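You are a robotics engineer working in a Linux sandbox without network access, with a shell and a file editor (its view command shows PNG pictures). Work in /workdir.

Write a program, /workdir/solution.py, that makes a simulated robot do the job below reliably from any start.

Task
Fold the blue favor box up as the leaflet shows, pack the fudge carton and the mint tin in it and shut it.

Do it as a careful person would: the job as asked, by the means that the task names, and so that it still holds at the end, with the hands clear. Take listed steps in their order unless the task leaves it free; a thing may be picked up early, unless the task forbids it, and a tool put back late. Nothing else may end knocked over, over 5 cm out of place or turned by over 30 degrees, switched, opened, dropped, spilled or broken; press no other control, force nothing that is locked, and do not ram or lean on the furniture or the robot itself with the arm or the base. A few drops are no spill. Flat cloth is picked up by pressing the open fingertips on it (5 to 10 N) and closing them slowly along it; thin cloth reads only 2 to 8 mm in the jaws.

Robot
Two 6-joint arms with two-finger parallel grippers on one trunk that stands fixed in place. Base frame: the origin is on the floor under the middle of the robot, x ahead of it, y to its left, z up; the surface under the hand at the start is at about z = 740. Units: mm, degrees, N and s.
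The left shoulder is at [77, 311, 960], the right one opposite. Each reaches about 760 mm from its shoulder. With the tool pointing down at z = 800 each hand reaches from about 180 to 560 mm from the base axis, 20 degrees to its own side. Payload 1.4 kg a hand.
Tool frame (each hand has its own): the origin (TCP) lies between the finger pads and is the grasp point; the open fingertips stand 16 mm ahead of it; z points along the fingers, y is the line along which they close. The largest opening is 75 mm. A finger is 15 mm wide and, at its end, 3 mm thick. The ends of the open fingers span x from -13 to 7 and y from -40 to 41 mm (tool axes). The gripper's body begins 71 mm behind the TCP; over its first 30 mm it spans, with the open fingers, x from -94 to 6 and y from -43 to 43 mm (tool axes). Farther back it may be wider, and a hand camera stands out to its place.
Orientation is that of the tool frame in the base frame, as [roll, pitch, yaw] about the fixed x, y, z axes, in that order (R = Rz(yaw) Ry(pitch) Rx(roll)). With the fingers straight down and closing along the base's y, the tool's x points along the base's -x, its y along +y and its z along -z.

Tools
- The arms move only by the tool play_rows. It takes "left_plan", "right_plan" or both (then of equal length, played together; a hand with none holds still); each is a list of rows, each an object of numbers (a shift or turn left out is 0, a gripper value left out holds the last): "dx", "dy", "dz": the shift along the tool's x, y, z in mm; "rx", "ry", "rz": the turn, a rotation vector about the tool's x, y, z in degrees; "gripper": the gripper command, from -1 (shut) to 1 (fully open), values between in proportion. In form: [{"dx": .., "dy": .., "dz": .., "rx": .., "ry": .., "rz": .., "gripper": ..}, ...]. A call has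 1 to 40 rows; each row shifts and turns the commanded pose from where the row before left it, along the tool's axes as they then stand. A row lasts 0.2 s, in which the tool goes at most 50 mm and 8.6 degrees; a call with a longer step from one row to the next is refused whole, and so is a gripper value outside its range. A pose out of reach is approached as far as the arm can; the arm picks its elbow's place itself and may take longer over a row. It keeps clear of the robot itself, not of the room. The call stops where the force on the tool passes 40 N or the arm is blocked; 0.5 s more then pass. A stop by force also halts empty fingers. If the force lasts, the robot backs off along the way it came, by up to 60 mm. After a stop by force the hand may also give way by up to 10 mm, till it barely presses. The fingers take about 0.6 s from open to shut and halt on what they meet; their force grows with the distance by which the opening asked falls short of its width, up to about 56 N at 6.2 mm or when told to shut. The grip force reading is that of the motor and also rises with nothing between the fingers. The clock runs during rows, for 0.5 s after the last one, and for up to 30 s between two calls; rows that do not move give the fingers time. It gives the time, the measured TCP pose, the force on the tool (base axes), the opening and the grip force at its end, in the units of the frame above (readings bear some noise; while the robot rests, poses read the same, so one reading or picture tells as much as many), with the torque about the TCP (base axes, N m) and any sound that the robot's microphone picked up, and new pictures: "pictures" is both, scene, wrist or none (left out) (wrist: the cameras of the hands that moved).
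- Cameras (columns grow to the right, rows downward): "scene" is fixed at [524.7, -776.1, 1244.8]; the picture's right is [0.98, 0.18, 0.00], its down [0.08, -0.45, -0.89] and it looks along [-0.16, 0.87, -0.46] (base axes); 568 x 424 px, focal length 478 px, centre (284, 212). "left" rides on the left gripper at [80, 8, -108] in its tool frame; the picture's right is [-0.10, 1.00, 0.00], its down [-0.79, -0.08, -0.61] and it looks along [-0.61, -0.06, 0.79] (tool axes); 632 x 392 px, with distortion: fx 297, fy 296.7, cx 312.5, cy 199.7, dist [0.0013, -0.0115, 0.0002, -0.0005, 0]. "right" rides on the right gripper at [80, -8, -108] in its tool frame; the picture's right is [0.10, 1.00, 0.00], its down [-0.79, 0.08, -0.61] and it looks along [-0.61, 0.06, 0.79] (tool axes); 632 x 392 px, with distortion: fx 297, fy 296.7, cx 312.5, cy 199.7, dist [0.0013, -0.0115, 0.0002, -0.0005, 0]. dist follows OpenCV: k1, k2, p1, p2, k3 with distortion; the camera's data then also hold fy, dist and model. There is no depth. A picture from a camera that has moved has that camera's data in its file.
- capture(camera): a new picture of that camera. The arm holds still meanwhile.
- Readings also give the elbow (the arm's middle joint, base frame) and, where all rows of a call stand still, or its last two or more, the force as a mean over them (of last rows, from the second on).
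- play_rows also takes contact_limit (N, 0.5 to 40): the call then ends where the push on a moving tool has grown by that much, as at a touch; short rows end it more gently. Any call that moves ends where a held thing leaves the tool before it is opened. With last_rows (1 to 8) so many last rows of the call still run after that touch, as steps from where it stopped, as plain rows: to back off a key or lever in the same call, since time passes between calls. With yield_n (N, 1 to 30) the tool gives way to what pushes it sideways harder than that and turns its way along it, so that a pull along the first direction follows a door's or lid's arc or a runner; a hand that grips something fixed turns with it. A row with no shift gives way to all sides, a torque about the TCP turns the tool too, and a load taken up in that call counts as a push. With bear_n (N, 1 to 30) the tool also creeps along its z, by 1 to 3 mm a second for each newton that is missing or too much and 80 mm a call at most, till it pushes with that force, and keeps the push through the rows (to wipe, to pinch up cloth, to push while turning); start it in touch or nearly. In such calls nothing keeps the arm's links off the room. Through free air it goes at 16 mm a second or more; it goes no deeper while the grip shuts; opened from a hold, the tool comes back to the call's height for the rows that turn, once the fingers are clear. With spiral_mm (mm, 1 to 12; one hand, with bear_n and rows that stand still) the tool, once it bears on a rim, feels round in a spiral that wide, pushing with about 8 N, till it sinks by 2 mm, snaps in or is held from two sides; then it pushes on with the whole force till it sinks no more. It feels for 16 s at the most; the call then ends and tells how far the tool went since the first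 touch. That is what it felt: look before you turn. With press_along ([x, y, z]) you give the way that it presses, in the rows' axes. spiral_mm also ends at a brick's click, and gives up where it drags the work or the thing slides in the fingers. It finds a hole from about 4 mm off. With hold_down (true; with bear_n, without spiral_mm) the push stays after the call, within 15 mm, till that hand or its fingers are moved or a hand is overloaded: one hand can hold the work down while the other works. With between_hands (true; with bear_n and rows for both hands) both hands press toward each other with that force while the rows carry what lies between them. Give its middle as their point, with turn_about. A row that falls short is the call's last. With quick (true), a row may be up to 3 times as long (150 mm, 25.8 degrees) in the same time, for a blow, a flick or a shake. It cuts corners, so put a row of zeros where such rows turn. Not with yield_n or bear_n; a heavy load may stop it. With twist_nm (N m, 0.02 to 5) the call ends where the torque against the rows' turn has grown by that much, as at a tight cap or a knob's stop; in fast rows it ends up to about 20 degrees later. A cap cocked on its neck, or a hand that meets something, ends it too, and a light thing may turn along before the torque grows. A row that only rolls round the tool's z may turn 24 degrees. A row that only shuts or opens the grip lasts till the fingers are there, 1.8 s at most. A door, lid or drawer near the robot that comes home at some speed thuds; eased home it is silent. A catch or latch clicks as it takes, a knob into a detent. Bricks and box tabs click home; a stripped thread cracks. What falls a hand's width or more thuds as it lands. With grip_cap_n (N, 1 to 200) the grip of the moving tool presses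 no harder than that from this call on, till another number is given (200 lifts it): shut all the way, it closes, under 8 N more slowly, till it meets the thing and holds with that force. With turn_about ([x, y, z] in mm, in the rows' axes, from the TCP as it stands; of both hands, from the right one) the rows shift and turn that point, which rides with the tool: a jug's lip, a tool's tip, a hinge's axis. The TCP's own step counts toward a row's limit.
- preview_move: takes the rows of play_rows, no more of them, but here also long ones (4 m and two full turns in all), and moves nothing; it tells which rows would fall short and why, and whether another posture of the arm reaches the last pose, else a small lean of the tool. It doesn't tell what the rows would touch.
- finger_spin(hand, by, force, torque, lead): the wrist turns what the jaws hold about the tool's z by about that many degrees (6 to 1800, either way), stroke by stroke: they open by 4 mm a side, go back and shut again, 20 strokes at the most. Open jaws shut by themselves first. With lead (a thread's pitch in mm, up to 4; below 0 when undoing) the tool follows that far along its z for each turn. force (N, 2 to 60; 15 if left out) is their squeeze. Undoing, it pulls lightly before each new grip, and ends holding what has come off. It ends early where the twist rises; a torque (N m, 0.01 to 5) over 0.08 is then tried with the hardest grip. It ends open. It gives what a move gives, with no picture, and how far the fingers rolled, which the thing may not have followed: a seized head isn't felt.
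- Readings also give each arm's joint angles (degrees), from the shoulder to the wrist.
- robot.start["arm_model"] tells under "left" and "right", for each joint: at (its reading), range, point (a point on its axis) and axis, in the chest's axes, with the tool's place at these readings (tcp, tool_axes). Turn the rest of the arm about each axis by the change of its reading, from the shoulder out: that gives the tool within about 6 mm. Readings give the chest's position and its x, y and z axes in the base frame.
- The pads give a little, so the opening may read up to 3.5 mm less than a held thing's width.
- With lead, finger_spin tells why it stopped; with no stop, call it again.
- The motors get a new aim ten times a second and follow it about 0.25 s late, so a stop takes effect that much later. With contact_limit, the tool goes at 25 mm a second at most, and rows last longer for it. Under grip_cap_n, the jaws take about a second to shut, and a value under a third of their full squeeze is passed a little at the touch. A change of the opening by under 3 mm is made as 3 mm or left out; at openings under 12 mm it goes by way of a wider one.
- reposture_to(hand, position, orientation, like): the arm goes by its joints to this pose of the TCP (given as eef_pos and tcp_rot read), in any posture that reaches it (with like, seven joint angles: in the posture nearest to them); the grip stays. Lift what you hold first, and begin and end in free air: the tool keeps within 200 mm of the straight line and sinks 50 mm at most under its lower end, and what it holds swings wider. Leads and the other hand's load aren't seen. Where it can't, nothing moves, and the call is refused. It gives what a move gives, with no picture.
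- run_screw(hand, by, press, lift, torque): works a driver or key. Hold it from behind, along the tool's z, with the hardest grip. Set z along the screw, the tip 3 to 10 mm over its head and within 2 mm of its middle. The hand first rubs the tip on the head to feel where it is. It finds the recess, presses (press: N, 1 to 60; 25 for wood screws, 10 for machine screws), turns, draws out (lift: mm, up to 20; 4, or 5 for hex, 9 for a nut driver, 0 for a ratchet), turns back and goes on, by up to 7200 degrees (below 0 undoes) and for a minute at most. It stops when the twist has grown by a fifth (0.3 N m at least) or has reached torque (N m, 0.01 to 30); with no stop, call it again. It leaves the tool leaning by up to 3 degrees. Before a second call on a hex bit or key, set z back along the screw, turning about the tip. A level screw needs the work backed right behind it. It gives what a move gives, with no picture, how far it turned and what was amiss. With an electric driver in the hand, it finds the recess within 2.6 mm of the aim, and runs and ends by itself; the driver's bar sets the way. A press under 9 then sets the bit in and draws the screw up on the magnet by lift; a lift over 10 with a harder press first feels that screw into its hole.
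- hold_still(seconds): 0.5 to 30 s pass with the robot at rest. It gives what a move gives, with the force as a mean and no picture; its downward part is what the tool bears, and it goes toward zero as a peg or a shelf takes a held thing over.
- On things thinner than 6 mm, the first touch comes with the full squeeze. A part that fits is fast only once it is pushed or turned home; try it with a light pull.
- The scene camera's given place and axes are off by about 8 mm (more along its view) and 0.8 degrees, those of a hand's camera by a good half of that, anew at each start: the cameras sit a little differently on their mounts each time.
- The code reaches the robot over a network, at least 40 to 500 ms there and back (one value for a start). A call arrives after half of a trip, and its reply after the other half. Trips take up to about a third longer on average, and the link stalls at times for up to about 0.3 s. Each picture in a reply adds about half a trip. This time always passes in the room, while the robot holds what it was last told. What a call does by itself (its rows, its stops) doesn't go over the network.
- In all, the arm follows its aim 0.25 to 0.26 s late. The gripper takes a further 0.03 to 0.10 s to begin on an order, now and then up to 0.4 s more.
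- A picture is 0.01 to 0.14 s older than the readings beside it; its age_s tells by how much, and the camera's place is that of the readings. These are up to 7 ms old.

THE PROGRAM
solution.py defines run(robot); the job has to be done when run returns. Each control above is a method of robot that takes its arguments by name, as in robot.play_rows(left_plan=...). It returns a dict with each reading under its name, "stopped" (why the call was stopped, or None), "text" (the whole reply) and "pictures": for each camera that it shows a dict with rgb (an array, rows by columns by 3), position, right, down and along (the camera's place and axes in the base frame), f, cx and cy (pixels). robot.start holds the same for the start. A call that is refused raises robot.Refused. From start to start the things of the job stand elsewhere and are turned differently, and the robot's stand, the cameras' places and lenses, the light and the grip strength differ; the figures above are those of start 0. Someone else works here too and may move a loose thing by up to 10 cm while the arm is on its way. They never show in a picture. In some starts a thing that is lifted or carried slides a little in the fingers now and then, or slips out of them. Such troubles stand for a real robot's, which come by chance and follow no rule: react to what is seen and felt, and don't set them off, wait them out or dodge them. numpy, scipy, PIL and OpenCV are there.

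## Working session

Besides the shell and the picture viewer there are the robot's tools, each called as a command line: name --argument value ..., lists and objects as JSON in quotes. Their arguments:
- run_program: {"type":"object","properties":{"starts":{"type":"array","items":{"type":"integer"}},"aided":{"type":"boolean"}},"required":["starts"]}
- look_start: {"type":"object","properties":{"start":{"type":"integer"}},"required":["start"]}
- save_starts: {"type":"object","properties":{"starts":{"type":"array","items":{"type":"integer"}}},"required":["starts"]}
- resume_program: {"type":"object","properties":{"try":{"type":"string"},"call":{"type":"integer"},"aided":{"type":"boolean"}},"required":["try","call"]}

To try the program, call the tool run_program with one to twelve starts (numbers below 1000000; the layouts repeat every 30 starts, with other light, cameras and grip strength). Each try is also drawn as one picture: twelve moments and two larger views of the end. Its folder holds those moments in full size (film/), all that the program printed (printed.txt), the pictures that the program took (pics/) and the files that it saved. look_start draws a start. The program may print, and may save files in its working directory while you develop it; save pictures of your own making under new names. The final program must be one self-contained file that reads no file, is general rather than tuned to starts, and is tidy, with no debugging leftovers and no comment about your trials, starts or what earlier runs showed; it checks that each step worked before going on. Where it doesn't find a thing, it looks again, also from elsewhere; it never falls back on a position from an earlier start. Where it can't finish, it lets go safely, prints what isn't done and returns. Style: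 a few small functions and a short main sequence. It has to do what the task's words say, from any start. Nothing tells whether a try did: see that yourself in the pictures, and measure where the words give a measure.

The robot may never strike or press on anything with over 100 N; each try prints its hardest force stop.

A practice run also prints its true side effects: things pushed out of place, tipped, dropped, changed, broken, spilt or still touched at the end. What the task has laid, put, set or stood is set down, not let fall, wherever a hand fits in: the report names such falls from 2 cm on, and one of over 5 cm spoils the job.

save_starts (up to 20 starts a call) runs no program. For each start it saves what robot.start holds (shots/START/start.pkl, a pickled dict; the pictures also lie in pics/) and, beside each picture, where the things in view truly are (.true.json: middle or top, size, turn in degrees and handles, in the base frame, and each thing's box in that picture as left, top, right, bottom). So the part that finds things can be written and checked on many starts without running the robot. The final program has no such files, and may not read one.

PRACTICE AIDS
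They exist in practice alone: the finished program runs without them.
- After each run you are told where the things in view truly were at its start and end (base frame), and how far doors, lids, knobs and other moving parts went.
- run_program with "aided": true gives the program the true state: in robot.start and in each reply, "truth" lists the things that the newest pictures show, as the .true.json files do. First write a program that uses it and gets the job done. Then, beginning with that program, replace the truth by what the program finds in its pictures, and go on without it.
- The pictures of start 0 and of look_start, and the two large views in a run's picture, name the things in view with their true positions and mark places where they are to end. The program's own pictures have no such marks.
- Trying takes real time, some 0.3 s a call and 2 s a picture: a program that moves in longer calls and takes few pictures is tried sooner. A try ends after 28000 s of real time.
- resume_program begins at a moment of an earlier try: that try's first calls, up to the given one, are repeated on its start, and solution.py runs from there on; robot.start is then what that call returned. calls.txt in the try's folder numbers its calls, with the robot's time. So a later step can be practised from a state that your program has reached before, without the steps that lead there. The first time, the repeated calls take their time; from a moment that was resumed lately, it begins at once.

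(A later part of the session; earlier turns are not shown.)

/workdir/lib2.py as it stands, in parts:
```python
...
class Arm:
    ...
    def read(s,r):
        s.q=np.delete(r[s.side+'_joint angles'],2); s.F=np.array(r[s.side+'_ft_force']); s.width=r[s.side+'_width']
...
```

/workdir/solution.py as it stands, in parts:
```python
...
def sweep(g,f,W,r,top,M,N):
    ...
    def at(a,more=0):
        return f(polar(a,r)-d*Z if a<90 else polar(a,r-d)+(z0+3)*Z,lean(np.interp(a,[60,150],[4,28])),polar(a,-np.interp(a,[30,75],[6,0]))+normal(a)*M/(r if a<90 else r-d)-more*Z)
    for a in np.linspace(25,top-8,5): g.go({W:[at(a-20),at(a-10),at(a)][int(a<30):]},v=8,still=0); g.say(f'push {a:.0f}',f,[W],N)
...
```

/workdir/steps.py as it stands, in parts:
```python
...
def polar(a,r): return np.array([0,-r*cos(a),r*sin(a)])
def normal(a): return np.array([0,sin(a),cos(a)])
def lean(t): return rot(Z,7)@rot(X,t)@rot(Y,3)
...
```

```bash
cd /workdir && ls && cat lib2.py
```

```text
body.py
cal0.py
cal1.py
d1.py
d2.py
d3.py
dry.py
fit0.py
kc.py
kin.py
lg.sh
lib0.py
lib1.py
lib2.py
mk.sh
mont.py
pics
runs
shots
solution.py
start0
steps.py
t.py
t2.py
v
import numpy as np, cv2, pickle, re
from scipy.spatial.transform import Rotation as Rot
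np.set_printoptions(precision=0, suppress=True, linewidth=200)
X,Y,Z=np.eye(3); O=np.zeros(3)
def log(*a): open('log.txt','a').write(' '.join(map(str,a))+'\n')
def rpy(a): return Rot.from_euler('xyz', a, degrees=True).as_matrix()
def rot(a,deg):
    x,y,z=a; c,s=cos(deg),sin(deg); C=1-c
    return np.array([[c+x*x*C,x*y*C-z*s,x*z*C+y*s],[y*x*C+z*s,c+y*y*C,y*z*C-x*s],[z*x*C-y*s,z*y*C+x*s,c+z*z*C]])
def cos(a): return np.cos(np.radians(a))
def sin(a): return np.sin(np.radians(a))
def wrap(a,m=360): return (a+m/2)%m-m/2
def heading(d): return np.degrees(np.arctan2(d[1],d[0]))
def rotvec(R): return Rot.from_matrix(R).as_rotvec(degrees=True)
DOWN=np.diag([-1.,1,-1]); TIP=np.array([0,0,16.]); TABLE=740.
STIFF=np.radians([80,80,80,10,10,10]); BAND=np.array([.35,1.5,1.05,1.5,1.2,.8]); BIAS=np.array([0,0,.1,-.5,0,0])
class Failed(Exception): pass
class Lost(Failed): pass
class Arm:
    w=75
    def __init__(s,st,side):
        s.side=side; s.sign=1 if side=='left' else -1
        m=st['arm_model'][side]; k=[0,1,3,4,5,6]
        s.at=np.array(m['at'])[k]; s.rng=np.array(m['range'])[k]
        s.pt=np.array(m['point'])[k]+st['chest position']; s.ax=np.array(m['axis'])[k]
        s.ax/=np.linalg.norm(s.ax,axis=1)[:,None]
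        s.tcp=np.array(m['tcp'])+st['chest position']; s.R0=Rot.from_matrix(np.array(m['tool_axes']).T).as_matrix()
        s.off=np.zeros(6); s.point=TIP; s.dir=np.zeros(6); s.sync(st)
    def read(s,r):
        s.q=np.delete(r[s.side+'_joint angles'],2); s.F=np.array(r[s.side+'_ft_force']); s.width=r[s.side+'_width']
    def sync(s,r):
        s.read(r); s.cmd=(np.array(r[s.side+'_eef_pos']),rpy(r[s.side+'_tcp_rot']))
        s.qd=s.q.copy(); s.qc=s.q.copy(); s.anchor=s.q.copy(); s.push=O; s.goal=s.pose()
    def fk(s,q,full=False):
        R=np.eye(3); t=np.zeros(3); P=[];A=[]
        for i in range(6):
            P.append(R@s.pt[i]+t); A.append(R@s.ax[i]); Q=rot(s.ax[i],q[i]-s.at[i])
            t=t+R@(s.pt[i]-Q@s.pt[i]); R=R@Q
        return (R@s.tcp+t,R@s.R0,np.array(P),np.array(A)) if full else (R@s.tcp+t,R@s.R0)
    def pose(s,q=None):
        p,R=s.fk((s.q if q is None else q)+s.off); return p+R@s.point,R
    def ik(s,p,R,q0=None):
        q=np.array(s.qd if q0 is None else q0,float)+s.off; p=p-R@s.point
        for _ in range(40):
            pp,RR,P,A=s.fk(q,True); e=np.r_[(p-pp)/200,np.radians(rotvec(R@RR.T))]
            if np.linalg.norm(e)<2e-4: break
            J=np.vstack([np.cross(A,pp-P).T/200,A.T]); d=J.T@np.linalg.solve(J@J.T+1e-3*np.eye(6),e)
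            q=np.clip(q+np.degrees(d)*min(1,0.5/max(1e-9,np.abs(d).max())),s.rng[:,0]+s.off+[5,5,12,4,4,3],s.rng[:,1]+s.off-4)
        return q-s.off,np.linalg.norm(e)*200
    def margin(s,p,R):
        a=heading(p-s.pt[0]); q,e=s.ik(p,R,[-s.sign*a,45,80,60,90,np.clip(s.sign*wrap(heading(R@[-1,0,0])-a),-110,110)])
        return min((q-s.rng[:,0]).min(),(s.rng[:,1]-q).min(),q[2]-20)-e
    def load(s):
        pp,RR,P,A=s.fk(s.q,True); J=np.cross(A,pp+RR@s.point-P)/1000; w=1/(STIFF*BAND)
        return np.linalg.lstsq(J*w[:,None],w*STIFF*(s.qc-s.lead()-s.q),rcond=None)[0]
    def use(s,pt):
        pt=np.array(pt,float); s.goal=(s.goal[0]+s.goal[1]@(pt-s.point),s.goal[1]); s.point=pt
    def steps(s,p,R,F,v,w):
        return int(max(1,np.ceil(np.linalg.norm(p-s.goal[0])/v),np.ceil(np.linalg.norm(rotvec(s.goal[1].T@R))/w),np.ceil(np.linalg.norm(F-s.push)/3)))
    def step(s,p,R,F,k):
        p0,R0=s.goal; s.goal=(p0+(p-p0)*k,R0@Rot.from_rotvec(rotvec(R0.T@R)*k,degrees=True).as_matrix()); s.push=s.push+(F-s.push)*k
        s.qd,e=s.ik(*s.goal)
        if e>8: raise Failed(f'IK {s.side} {s.goal[0]} {e:.0f} {s.qd}')
        d=s.qd-s.anchor; mv=np.abs(d)>.12
        s.dir[mv]=np.sign(d[mv]); s.anchor[mv]=s.qd[mv]
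        pp,RR,P,A=s.fk(s.qd,True)
        s.qc=s.qd+s.lead()+np.cross(A,pp+RR@s.point-P)@s.push/1000/STIFF; return s.qc
    def rows(s,qc):
        p,R=s.fk(np.clip(qc,s.rng[:,0]+1,s.rng[:,1]-1)); p0,R0=s.cmd; rv=rotvec(R0.T@R)
        n=int(max(1,np.ceil(np.linalg.norm(p-p0)/49),np.ceil(np.linalg.norm(rv)/8.5))); out=[]
        for i in range(n):
            l=(R0@Rot.from_rotvec(rv*i/n,degrees=True).as_matrix()).T@(p-p0)/n
            out.append(dict(zip(('dx','dy','dz','rx','ry','rz'),map(float,np.r_[l,rv/n]))))
        s.cmd=(p,R); return out
    def lead(s):
        if not hasattr(s,'lag'): s.lag=np.zeros((2,6))
        band=BAND.copy(); band[1]=.35+.0037*np.hypot(*(s.goal[0]-s.pt[0])[:2]); band[2]=.9
        return BIAS+band*s.dir+np.where(s.dir>0,s.lag[1],s.lag[0])
    def nudge(s,tol=.15):
        e=s.qd-s.q; old=s.lead(); k=(s.dir>0).astype(int),np.arange(6)
        s.lag[k]=np.clip(s.lag[k]+e,-BAND,BAND); big=np.abs(e)>tol*np.array([1,1,1,2,2,4])
        s.dir[big]=np.sign(e[big]); s.anchor=s.qd.copy(); s.qc=s.qc+np.where(big,s.lead()-old,0); return s.qc
class Frame:
    """x along the hinge (away from the robot), y inward, z up; mirrored for the left hand."""
    def __init__(s,origin,inward):
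        a=np.cross(inward,Z); s.m=1 if a[0]>0 else -1
        s.o=np.array(origin,float); s.M=np.c_[a*s.m,inward,Z]; s.S=np.diag([1.,s.m,1])
    def __call__(s,p,R=np.eye(3),F=O,w=None): return s.o+s.M@p,s.M@R@DOWN@s.S,s.M@F,w
    def local(s,p): return s.M.T@(p-s.o)
class Rig:
    def __init__(s,robot):
        s.robot=robot; s.L=Arm(robot.start,'left'); s.R=Arm(robot.start,'right'); s.last=robot.start; s.log=[]; s.calls=0; s.T={}; s.note()
    def note(s):
        s.L.read(s.last); s.R.read(s.last)
        s.T.update({t['name'].replace('blue favor box','').strip() or 'box':t for t in s.last.get('truth',[])})
        s.log.append(dict(r=s.last,qc=(s.L.qc,s.R.qc),qd=(s.L.qd,s.R.qd)))
    def play(s,ticks,still=0,pics=None,**kw):
        """ticks: list of {arm:(joint command, opening or None)}"""
        ticks=ticks+[{}]*still; arms={a for t in ticks for a in t}; done=0
        while done<len(ticks):
            P={a:[] for a in arms}; index=[]
            while done<len(ticks) and len(index)<32:
                for a,(q,w) in ticks[done].items():
                    P[a]+=a.rows(q)
                    if w is not None: P[a][-1]['gripper']=float(w/37.5-1)
                n=max(len(index)+1,*map(len,P.values())); index+=[done]*(n-len(index)); done+=1
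                for r in P.values(): r+=[{'dx':0.} for _ in range(n-len(r))]
            s.last=s.robot.play_rows(**{a.side+'_plan':r for a,r in P.items()},**({'pictures':pics} if pics and done==len(ticks) else {}),**kw); s.calls+=1
            s.note(); why=s.last['stopped']
            for k in s.last['text'].splitlines():
                if 'heard' in k: log('SOUND',k); s.clicks=getattr(s,'clicks',0)+k.count('click')
            if why and 'left the tool' in why:
                log('lost'); row=re.search(r'row (\d+)',why); done=index[min(int(row[1]),len(index))-1] if row else done-1; arms={s.L,s.R}
                for a in arms: a.cmd=(np.array(s.last[a.side+'_eef_pos']),rpy(s.last[a.side+'_tcp_rot']))
                ticks[done]={a:next((t[a] for t in ticks[done::-1] if a in t),(a.qc,None)) for a in arms}
            elif why:
                for a in (s.L,s.R): a.sync(s.last)
                raise Failed('STOP '+why)
    def go(s,ways,v=20,w=6,fix=0,still=1,pics=None,grip=None,**kw):
        ticks=[]
        for i in range(max(map(len,ways.values()))):
            now={a:(np.array(y[i][0],float),y[i][1],np.array(y[i][2] if len(y[i])>2 else O)) for a,y in ways.items() if i<len(y)}
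            n=max(a.steps(*x,v,w) for a,x in now.items())
            for j in range(n):
                ticks.append({})
                for a,x in now.items():
                    to=ways[a][i][3] if len(ways[a][i])>3 else None
                    if to is not None: a.w+=(to-a.w)/(n-j)
                    elif a in (grip or {}): to=a.w=grip[a]
                    ticks[-1][a]=a.step(*x,1/(n-j)),None if to is None else a.w
        s.play(ticks,still,None if fix else pics,**kw)
        for i in range(fix): s.play([{a:(a.nudge(),None) for a in ways}],1,pics if i==fix-1 else None)
    def jaws(s,arm,w,still=2,**kw): arm.w=w; s.play([{arm:(arm.qc,w)}],still,**kw)
    def wait(s,t): s.last=s.robot.hold_still(seconds=t); s.calls+=1; s.note()
    def shot(s,cam='scene'): s.last=dict(s.last,**s.robot.capture(camera=cam)); s.calls+=1; s.note()
    def box(s):
        b=s.T['box']; return np.r_[b['centre'][:2],TABLE],rot(Z,b['yaw']-90)
    def frame(s,u,v,du,dv):
        c,B=s.box(); f=Frame(c+B@[u,v,0],B@[du,dv,0]); return (f,s.R,s.L) if f.m>0 else (f,s.L,s.R)
    def say(s,tag,f=None,arms=(),names=()):
        T=s.T; o=tag
        for a in arms: o+=f" {a.side[0]}{f.local(a.pose()[0])} g{f.local(a.goal[0])[1:]} E{(a.load()@f.M)[1:]}"
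        o+=" box%d,%d,%d,%d,%d"%(*T['box']['centre'],T['box']['yaw']-90,T['box']['tilt'])
        log(o,*[f"{''.join(w[0] for w in n.split())}={T[n]['now']:.0f}" for n in names if n in T])
    def mark(s,name):
        pickle.dump((s.calls,s.L,s.R,s.T),open(name+'.pkl','wb')) if 0 else None
        st={a.side:{k:v for k,v in a.__dict__.items()} for a in (s.L,s.R)}
        pickle.dump((s.calls,st,s.T),open('mark_'+name+'.pkl','wb')); log('MARK',name,s.calls,'t',s.last['time'])
    def dump(s): pickle.dump((s.robot.start,s.log),open('log.pkl','wb'))
RESUME=None
def begin(robot):
    if RESUME:
        import base64
        calls,st,T=pickle.loads(base64.b64decode(RESUME)); g=Rig.__new__(Rig); g.robot=robot; g.last=robot.start; g.log=[]; g.calls=calls; g.T=T
        g.L,g.R=Arm.__new__(Arm),Arm.__new__(Arm); g.L.__dict__=st['left']; g.R.__dict__=st['right']; g.note(); return g
    g=Rig(robot); g.L.off=np.array([-0.47,0.84,-1.23,1.53,0.6,0.51]); g.R.off=np.array([-0.61,1.61,-2.46,2.77,0.1,-4.29])
    for a in (g.L,g.R): a.goal=a.pose()
    return g
def run(robot):
    g=begin(robot)
    try: main(g)
    except Failed as e: log('FAILED',e)
    finally: g.dump()
```

```bash
cd /workdir && cat steps.py && cat body.py && cat mk.sh lg.sh
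```

```text
def rise(g,arms,h=110):
    g.go({a:[(a.goal[0],a.goal[1]),(np.r_[a.goal[0][:2],TABLE+h],a.goal[1])] for a in arms},v=15,still=0)
def park(g):
    for a in (g.L,g.R): a.use(TIP)
    g.go({a:[([340,a.sign*190,TABLE+150],rot(X,-a.sign*15)@DOWN)] for a in (g.L,g.R)},v=40,w=8,pics='both')
def hold(g,H,f,y,x=0,tilt=35):
    H.use(TIP); R=rot(X,-tilt)
    g.go({H:[f([x,y,100],R),f([x,y,25],R)]},v=40,w=8,grip={H:0},still=0)
    g.go({H:[f([x,y,4],R),f([x,y,4],R,-14*Z)]},v=8)
def polar(a,r): return np.array([0,-r*cos(a),r*sin(a)])
def normal(a): return np.array([0,sin(a),cos(a)])
def lean(t): return rot(Z,7)@rot(X,t)@rot(Y,3)
def meet(g,f,W,r,push,down=6):
    g.go({W:[f([0,-r-15,20],lean(9)),f([0,-r-15,0],lean(9),-2*Z)]},v=10); z0=f.local(W.pose()[0])[2]
    g.go({W:[f([0,-r+2,0],lean(9),[0,2,-2]),f([0,-r+2,0],lean(9),[0,push*.7,-down]),f([0,-r+2,0],lean(9),[0,push,-down])]},v=5); return z0
def nip(g,f,W,r,N,top=34,curl=0,lift=3):
    W.use(f.S@[-2,-37.5,16])
    g.go({W:[f([0,-r-15,100],lean(9))]},v=40,w=8,grip={W:75},still=0)
    meet(g,f,W,r,8,7); g.say('in',f,[W],N)
    g.go({W:[f(polar(a,r-2-curl*a*a),lean(9-a*.35),polar(a,-8)+lift*normal(a)) for a in np.linspace(top/4,top,4)]},v=10,still=8); g.say('nip',f,[W],N)
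    W.use(f.S@[-2,-22,16]); p=W.goal[0]
    g.go({W:[(p+f.M@polar(top,4),W.goal[1]),f([0,-r-30,25],lean(9),O,44)]},v=10,still=0); g.say('off',f,[W],N)
def sweep(g,f,W,r,top,M,N):
    z0=meet(g,f,W,r,6); g.say('in',f,[W],N); d=11
    def at(a,more=0):
        return f(polar(a,r)-d*Z if a<90 else polar(a,r-d)+(z0+3)*Z,lean(np.interp(a,[60,150],[4,28])),polar(a,-np.interp(a,[30,75],[6,0]))+normal(a)*M/(r if a<90 else r-d)-more*Z,np.interp(a,[90,130],[44,24]))
    for a in np.linspace(25,top-8,5): g.go({W:[at(a-20),at(a-10),at(a)][int(a<30):]},v=8,still=0); g.say(f'push {a:.0f}',f,[W],N)
    more=0
    for _ in range(6):
        g.go({W:[at(top,more)]},still=3); p=f.local(W.pose()[0])-(z0+3)*Z; a=heading([-p[1],p[2]])%360; g.say(f'more {more:.1f} {a:.0f}',f,[W],N)
        if a>top-1.5: break
        more+=min(4,.3*(top-a))
    g.wait(8); g.shot(); g.say('held',f,[W],N)
    g.go({W:[f(polar(a,r-d+3),lean(20)) for a in np.linspace(top,55,5)]+[f([0,-r,90],lean(20))]},v=10); g.say('back',f,[W],N)
def crease(g,f,W,H,r,y,top,M,N,x=0):
    hold(g,H,f,y,x); nip(g,f,W,r,N,lift=M/r); sweep(g,f,W,r,top,M,N); rise(g,[H])
def raise_chain(g,f,W,N):
    r=106.5; nip(g,f,W,r,N,24,1/260,1.5); meet(g,f,W,r,6); g.say('in',f,[W],N)
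    for a in (12,24,36,48,60,72,84,96): g.go({W:[f(polar(a,r-1.5)-np.interp(a,[0,60],[5,10])*Z,lean(6),polar(a,-np.interp(a,[12,40],[5,0]))+normal(a)*1.5)]},v=10,still=0); g.say(f'chain {a}',f,[W],N)
    g.go({W:[f(polar(60,r),lean(10)),f([0,-125,100],lean(20))]},v=12,still=0); g.say('off',f,[W],N)
def carry(g,c1,yaw1):
    for _ in range(4):
        c,B=g.box(); yaw=heading(B[:,0]); turn=wrap(yaw1-yaw); shift=np.r_[c1,TABLE]-c; best=None
        if abs(turn)<6 and np.linalg.norm(shift)<15: return
        for A in (g.L,g.R):
            A.use(TIP)
            for v in (-92,92):
                for flip in (0,180):
                    way=[]; ms=[]
                    for k in np.linspace(0,1,9):
                        p,R=c+shift*k+rot(Z,yaw+turn*k)@[0,v,30],rot(Z,yaw+turn*k+flip)@DOWN
                        m=A.margin(p+50*Z,R)
                        if m<6: break
                        way.append((p,R)); ms.append(m)
                    if way and (best is None or (len(way),min(ms))>best[0]): best=(len(way),min(ms)),A,way
        m,A,way=best; log('carry',A.side,m)
        g.go({a:[([300,a.sign*330,TABLE+150],DOWN)] for a in (g.L,g.R) if a is not A},v=40,w=8,still=0)
        p,R=way[0]; g.go({A:[(p+50*Z,R)]},v=40,w=8,grip={A:50},still=0); g.go({A:[(p,R)]},v=10,fix=1); g.jaws(A,0); log('width',A.width)
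        g.go({A:way},v=10,w=4,fix=1); g.jaws(A,50); rise(g,[A],80); park(g)
def ear(g,f,W,sx,sy,top,N):
    W.use(TIP); h=np.array([sx*87.5,sy*58,35]); r=46 if sx>0 else 40
    d=lambda e:np.array([-sx*sin(e),sy*cos(e),0])
    def at(e,dz=0,out=0): return f(h+r*d(e)+[sx*out,0,dz],rot(Z,wrap(heading(d(75)),180)+sx*sy*(max(e,25)-75)))
    g.go({W:[at(0,70,14)]},v=40,w=8,grip={W:64},still=0); g.go({W:[at(0,0,14)]},v=10,fix=1); g.go({W:[at(25)[:3]+(0,)]},v=4,still=3); g.say(f'gripped {W.width}',f,[W],N)
    for e0,e in ((25,100),(100,130),(130,top)):
        g.go({W:[at(x) for x in np.linspace(e0,e,2+(e-e0)//15)[1:]]},v=8); g.say(f'ear {e:.0f} {(W.qc-W.q)[5]:.1f}',f,[W],N)
    g.wait(8); g.shot(); g.say('held',f,[W],N)
    g.go({W:[at(x) for x in np.linspace(top,top*.6,5)]},v=8); g.jaws(W,30); g.go({W:[at(top*.6,70)]},v=15); g.say('free',f,[W],N)
def roll(g,f,W,N):
    """f: origin on the front wall's hinge"""
    W.use(TIP); top=np.array([0,0,52.75])
    def at(p,t,w,F=O): return f(p-rot(X,t)@Y*w/2,rot(X,t),F,w)
    def tell(tag):
        p,R=W.pose(); q=f.local(p+R@f.S@Y*W.width/2); g.say(f'{tag} w{W.width:.0f} I{q[1:]}',f,[W],N)
    edge=lambda a:polar(a,106.5)-13*Z
    g.go({W:[at(np.array([0,-118,110]),25,56),at(edge(32)-15*Y,25,56)]},v=15,w=8,still=0); tell('low')
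    for a in (45,65,85): g.go({W:[at(edge(x),25,56,normal(x)*x/60) for x in (a-10,a)]},v=8); tell(f'up {a}')
    for b in (20,40,60,80,90): g.go({W:[at(top+polar(90+x,41)-1.5*normal(90+x),25-x/4.5,56,4*normal(90+x)) for x in (b-10,b)]},v=6); tell(f'over {b}')
    g.shot()
    for c in (15,30,45):
        p=top+6.85*Y+polar(180+c,36)-1.5*normal(180+c)
        g.go({W:[at(p,max(0,5-c/6),p[1]+1.5+max(0,10-c/3),np.array([0,.8,-5*cos(c)]))]},v=4,still=2); tell(f'down {c}')
    g.go({W:[at(np.array([0,22,24]),0,23,np.array([0,.8,-1]))]},v=2,still=2); tell('near')
    g.go({W:[at(np.array([0,3.5,25]),0,0,np.array([0,.8,1]))]},v=3,still=4); tell('pinch')
    g.jaws(W,0,grip_cap_n=10); tell(f'cap {g.last[W.side+"_gripper_force"]}')
    for F in (10,16,22,26):
        if getattr(g,'clicks',0)<2 or F==22: g.go({W:[at(np.array([0,3.5,20]),0,0,np.array([0,0,-F]))]},v=3,still=3); tell(f'press {F}')
    g.go({W:[at(np.array([0,3.5,18]),0,0)]}); g.jaws(W,40,grip_cap_n=200); tell('open'); rise(g,[W],120)
def raise_back(g,f,W,N):
    r=165.6; nip(g,f,W,r,N,25,1/500,1); meet(g,f,W,r,4); g.say('in',f,[W],N)
    for a in (20,40,60,80,92): g.go({W:[f(polar(x,r-1.5)-np.interp(x,[0,30],[5,16])*Z,lean(9+x/8),polar(x,-np.interp(x,[12,40],[4,0]))+normal(x)) for x in (a-10,a)]},v=10,still=0); g.say(f'chain {a}',f,[W],N)
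    g.wait(6); g.shot(); g.say('held',f,[W],N)
    g.go({W:[f(polar(x,r)-12*Z,lean(20)) for x in (75,60,45)]+[f([0,-150,190],lean(20))]},v=12,still=0); g.say('off',f,[W],N)
def lid_at(th,la,s,out=1.5): return 1.5*Z+polar(th,51)+polar(th+la,s)-out*normal(th+la)
def shut(g,f,W,N):
    W.use(TIP); R=rot(X,25)
    g.go({W:[f([0,-160,190],R),f(lid_at(38,0,95,12),R)]},v=20,grip={W:0})
    for th,la,F in ((60,2,(.3,0)),(78,8,(.7,-.5)),(87,15,(.9,-1)),(88,30,(.8,-1.5)),(88,45,(.5,-2)),(87,60,(.3,-2)),(87,72,(0,-2)),(88,82,(0,-3)),(90,90,(1,-5)),(90,90,(3,-12))):
        g.go({W:[f(lid_at(th,la,95),R,np.r_[0,F])]},v=8,still=2); g.say(f'shut {th} {la}',f,[W],N)
    g.wait(8); g.shot(); g.say('held',f,[W],N)
    g.go({W:[f(lid_at(90,90,95),R)]}); g.say('light',f,[W],N); g.go({W:[f(lid_at(90,90,95,12),R)]},v=3); g.say("up",f,[W],N); g.go({W:[f([0,-120,200],R)]})
def main(g):
    N=['lid flap','lid']
    crease(g,*g.frame(-225.6,0,1,0),44.4,100,174,140,N,-20); park(g); g.say('flap',None,[],N); g.mark('flap')
    N=['back wall','lid','lid flap','left lid wing','left back ear']
    f,W,H=g.frame(-61.5,0,1,0); hold(g,H,f,48,0,32); raise_back(g,f,W,N); rise(g,[H]); g.go({H:[([300,H.sign*380,TABLE+150],DOWN)]},v=40,w=8); g.mark('raised')
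    f,W,H=g.frame(-61.5,0,1,0); shut(g,f,W,N); g.say('end',None,[],N)
#!/bin/bash
# mk.sh [run mark]
cd /workdir; cat lib2.py steps.py body.py > solution.py
if [ -n "$1" ]; then f=$(ls runs/$1*/mark_$2.pkl); echo "RESUME='$(base64 -w0 $f)'" >> solution.py; python3 -c "import pickle;print('resume',  '$(dirname $f)', pickle.load(open('$f','rb'))[0])"; fi
#!/bin/bash
d=$(ls -d /workdir/runs/*|tail -1); echo $d; cat $d/log.txt | sed -E 's/box([0-9]+,-?[0-9]+),74[12]/b\1/; s/\.( +|\])/\1/g; s/\[ +/[/g; s/  +/ /g' | grep -vE "${1:-zzzz}"; grep -A12 Traceback $d/printed.txt
```

```bash
cd /workdir && sed -i 's/44.4,100,174,140/44.4,70,174,140/' body.py && python3 - <<'E'
s=open('steps.py').read()
s=s.replace("""        return f(polar(a,r)-d*Z if a<90 else polar(a,r-d)+(z0+3)*Z,lean(np.interp(a,[60,150],[4,28])),polar(a,-np.interp(a,[30,75],[6,0]))+normal(a)*M/(r if a<90 else r-d)-more*Z,np.interp(a,[90,130],[44,24]))""",
"""        return f(polar(a,r)-d*Z if a<90 else polar(a,r-d)+(z0+3)*Z,lean(np.interp(a,[60,150],[4,28])),polar(a,-np.interp(a,[30,75],[6,0]))+normal(a)*M/(r if a<90 else r-d)-more*Z)""")
open('steps.py','w').write(s)
E
./mk.sh 048 B2
```

```text
resume runs/048_start0 242
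```

resume_program --try "runs/048_start0" --call 242 --aided true

```text
start 0: the program ran to its end; ended at 657 s after 55 calls; force stops 0; side effects: none; picture: runs/052_start0/film.png
truly, at the start (base frame, mm): blue favor box middle [403.0, -22.0, 741.0], turned 106.0 degrees; fudge carton middle [449.0, 230.0, 749.0], turned -125.0 degrees; blue favor box inside top [401.0, -22.0, 743.0], turned 106.0 degrees; mint tin middle [407.0, -253.0, 749.0], turned -165.0 degrees; blue favor box left lid wing middle [264.0, -165.0, 741.0], turned to 0.0 degrees (shut 90.0, open 0.0); blue favor box left back ear middle [349.0, -153.0, 741.0], turned to 0.0 degrees (shut 90.0, open 0.0); blue favor box lid middle [240.0, -67.0, 741.0], turned to -0.0 degrees (shut 90.0, open 0.0); blue favor box back wall middle [319.0, -45.0, 741.0], turned to -0.0 degrees (shut 90.0, open 0.0); blue favor box left side middle [433.0, -130.0, 741.0], turned to -0.0 degrees (shut 90.0, open 0.0); blue favor box lid flap middle [165.0, -88.0, 741.0], turned to -0.0 degrees (shut 90.0, open 0.0); blue favor box right lid wing middle [210.0, 29.0, 741.0], turned to 0.0 degrees (shut 90.0, open 0.0); blue favor box left front ear middle [517.0, -106.0, 741.0], turned to -0.0 degrees (shut 90.0, open 0.0); blue favor box right back ear middle [289.0, 63.0, 741.0], turned to 0.0 degrees (shut 90.0, open 0.0); blue favor box front wall middle [487.0, 1.0, 741.0], turned to -0.0 degrees (shut 90.0, open 0.0); blue favor box right side middle [373.0, 86.0, 741.0], turned to -0.0 degrees (shut 90.0, open 0.0); blue favor box wall top middle [515.0, 9.0, 741.0], turned to -0.0 degrees (shut 90.0, open 0.0)
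truly, at the end (base frame, mm): blue favor box middle [340.0, 155.0, 741.0], turned -180.0 degrees; fudge carton middle [424.0, 273.0, 749.0], turned 177.0 degrees; blue favor box inside top [340.0, 153.0, 743.0], turned -180.0 degrees; mint tin middle [407.0, -253.0, 749.0], turned -165.0 degrees; blue favor box lid flap middle [342.0, -67.0, 771.0], turned to 95.0 degrees (shut 90.0, open 0.0); blue favor box wall top middle [340.0, 213.0, 793.0], turned to 83.1 degrees (shut 90.0, open 0.0); blue favor box left lid wing middle [421.0, -15.0, 764.0], turned to 96.1 degrees (shut 90.0, open 0.0); blue favor box right lid wing middle [261.0, -16.0, 764.0], turned to 94.6 degrees (shut 90.0, open 0.0); blue favor box lid middle [341.0, -14.0, 746.0], turned to 4.1 degrees (shut 90.0, open 0.0); blue favor box front wall middle [340.0, 217.0, 767.0], turned to 89.5 degrees (shut 90.0, open 0.0); blue favor box inner wall middle [340.0, 210.0, 768.0], turned to 96.1 degrees (shut 90.0, open 0.0); blue favor box left front ear middle [398.0, 213.0, 768.0], turned to 89.9 degrees (shut 90.0, open 0.0); blue favor box left back ear middle [399.0, 95.0, 768.0], turned to 86.9 degrees (shut 90.0, open 0.0); blue favor box back wall middle [341.0, 68.0, 742.0], turned to 0.1 degrees (shut 90.0, open 0.0); blue favor box right back ear middle [283.0, 95.0, 767.0], turned to 86.4 degrees (shut 90.0, open 0.0); blue favor box right side middle [254.0, 154.0, 767.0], turned to 90.2 degrees (shut 90.0, open 0.0)
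truly, parts that move: blue favor box left lid wing turns from 90 (shut) to 0 (open) degrees: 0 at the start, 0 to 96.2 on the way, 96.1 at the end; blue favor box left back ear turns from 90 (shut) to 0 (open) degrees: 0 at the start, 0 to 87 on the way, 86.9 at the end; blue favor box lid turns from 90 (shut) to 0 (open) degrees: -0 at the start, -0.1 to 21.1 on the way, 4.1 at the end; blue favor box back wall turns from 90 (shut) to 0 (open) degrees: -0 at the start, -0.1 to 11.5 on the way, 0.1 at the end; blue favor box left side turns from 90 (shut) to 0 (open) degrees: -0 at the start, -0 to 91.4 on the way, 88.7 at the end; blue favor box lid flap turns from 90 (shut) to 0 (open) degrees: -0 at the start, -0 to 172 on the way, 95 at the end; blue favor box right lid wing turns from 90 (shut) to 0 (open) degrees: 0 at the start, 0 to 94.6 on the way, 94.6 at the end; blue favor box left front ear turns from 90 (shut) to 0 (open) degrees: -0 at the start, -0 to 89.9 on the way, 89.9 at the end
```

```bash
cd /workdir && ./lg.sh
```

```text
/workdir/runs/052_start0
in r[3 -37 -2] g[-42 0] E[7 -7] b339,154,-269,0 lf=-0 l=0
nip r[3 -33 15] g[-35 24] E[9 8] b339,154,-269,0 lf=21 l=0
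off r[4 -75 13] g[-74 25] E[3 -13] b339,154,-269,0 lf=5 l=0
in r[0 -38 -2] g[-42 0] E[8 -20] b339,154,-269,0 lf=5 l=0
push 25 r[2 -37 5] g[-40 8] E[8 -12] b339,154,-269,0 lf=9 l=0
push 60 r[1 -33 19] g[-22 28] E[6 -5] b339,154,-269,0 lf=29 l=0
push 96 r[2 -4 38] g[3 34] E[10 -20] b339,154,-269,0 lf=80 l=0
push 131 r[3 28 28] g[22 26] E[7 -16] b339,154,-269,0 lf=134 l=0
push 166 r[2 39 8] g[32 8] E[5 -17] b339,154,-269,0 lf=169 l=0
more 0.0 173 r[1 40 5] g[33 4] E[4 -17] b339,154,-269,0 lf=172 l=0
held r[1 40 5] g[33 4] E[4 -17] b339,154,-269,0 lf=172 l=0
back r[5 -53 83] g[-44 90] E[9 -23] b338,154,-269,0 lf=103 l=0
flap b338,154,-269,0 lf=103 l=0
MARK flap 262 t 573.4
in r[2 -158 -2] g[-164 0] E[8 -13] b340,155,-270,0 bw=0 l=-0 lf=103 llw=96 lbe=87
nip r[1 -139 72] g[-147 69] E[6 -3] b340,155,-270,0 bw=12 l=21 lf=103 llw=96 lbe=87
off r[6 -194 23] g[-196 25] E[3 -16] b340,155,-270,0 bw=0 l=2 lf=92 llw=96 lbe=87
in r[-1 -158 -2] g[-164 0] E[5 -17] b340,155,-270,0 bw=0 l=4 lf=92 llw=96 lbe=87
chain 20 r[1 -149 46] g[-154 44] E[5 -14] b340,155,-270,0 bw=8 l=14 lf=92 llw=96 lbe=87
chain 40 r[7 -130 99] g[-126 89] E[6 -18] b340,155,-270,0 bw=0 l=4 lf=95 llw=96 lbe=87
chain 60 r[4 -87 135] g[-82 126] E[5 -14] b340,155,-270,0 bw=0 l=4 lf=95 llw=96 lbe=87
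chain 80 r[3 -35 162] g[-28 146] E[4 -11] b340,155,-270,0 bw=0 l=4 lf=95 llw=96 lbe=87
chain 92 r[4 -2 166] g[6 148] E[3 -9] b340,155,-270,0 bw=0 l=4 lf=95 llw=96 lbe=87
held r[3 -2 166] g[6 148] E[3 -10] b340,155,-270,0 bw=0 l=4 lf=95 llw=96 lbe=87
off r[8 -172 190] g[-150 190] E[13 -28] b340,155,-270,0 bw=0 l=4 lf=95 llw=96 lbe=87
MARK raised 281 t 620.5
shut 60 2 r[4 -83 136] g[-71 129] E[12 -20] b340,155,-270,0 bw=0 l=4 lf=95 llw=96 lbe=87
shut 78 8 r[3 -31 157] g[-19 146] E[10 -16] b340,155,-270,0 bw=0 l=4 lf=95 llw=96 lbe=87
shut 87 15 r[1 2 159] g[16 146] E[8 -15] b340,155,-270,0 bw=0 l=4 lf=95 llw=96 lbe=87
shut 88 30 r[1 28 149] g[41 137] E[7 -13] b340,155,-270,0 bw=0 l=4 lf=95 llw=96 lbe=87
shut 88 45 r[0 46 133] g[62 123] E[5 -12] b340,155,-270,0 bw=0 l=4 lf=95 llw=96 lbe=87
shut 87 60 r[-0 63 116] g[76 105] E[4 -10] b340,155,-270,0 bw=0 l=4 lf=95 llw=96 lbe=87
shut 87 72 r[1 72 99] g[85 88] E[4 -10] b340,155,-270,0 bw=0 l=4 lf=95 llw=96 lbe=87
shut 88 82 r[-2 76 76] g[92 70] E[2 -9] b340,155,-270,0 bw=0 l=4 lf=95 llw=96 lbe=87
shut 90 90 r[-5 79 52] g[95 54] E[2 -9] b340,155,-270,0 bw=0 l=4 lf=95 llw=96 lbe=87
shut 90 90 r[-8 73 25] g[95 54] E[1 -10] b340,155,-270,0 bw=0 l=4 lf=95 llw=96 lbe=87
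held r[-9 74 24] g[95 54] E[1 -9] b340,155,-270,0 bw=0 l=4 lf=95 llw=96 lbe=87
light r[-5 80 39] g[95 54] E[-0 -2] b340,155,-270,0 bw=0 l=4 lf=95 llw=96 lbe=87
up r[7 90 104] g[95 64] E[3 -8] b340,155,-270,0 bw=0 l=4 lf=95 llw=96 lbe=87
end b340,155,-270,0 bw=0 l=4 lf=95 llw=96 lbe=87
```

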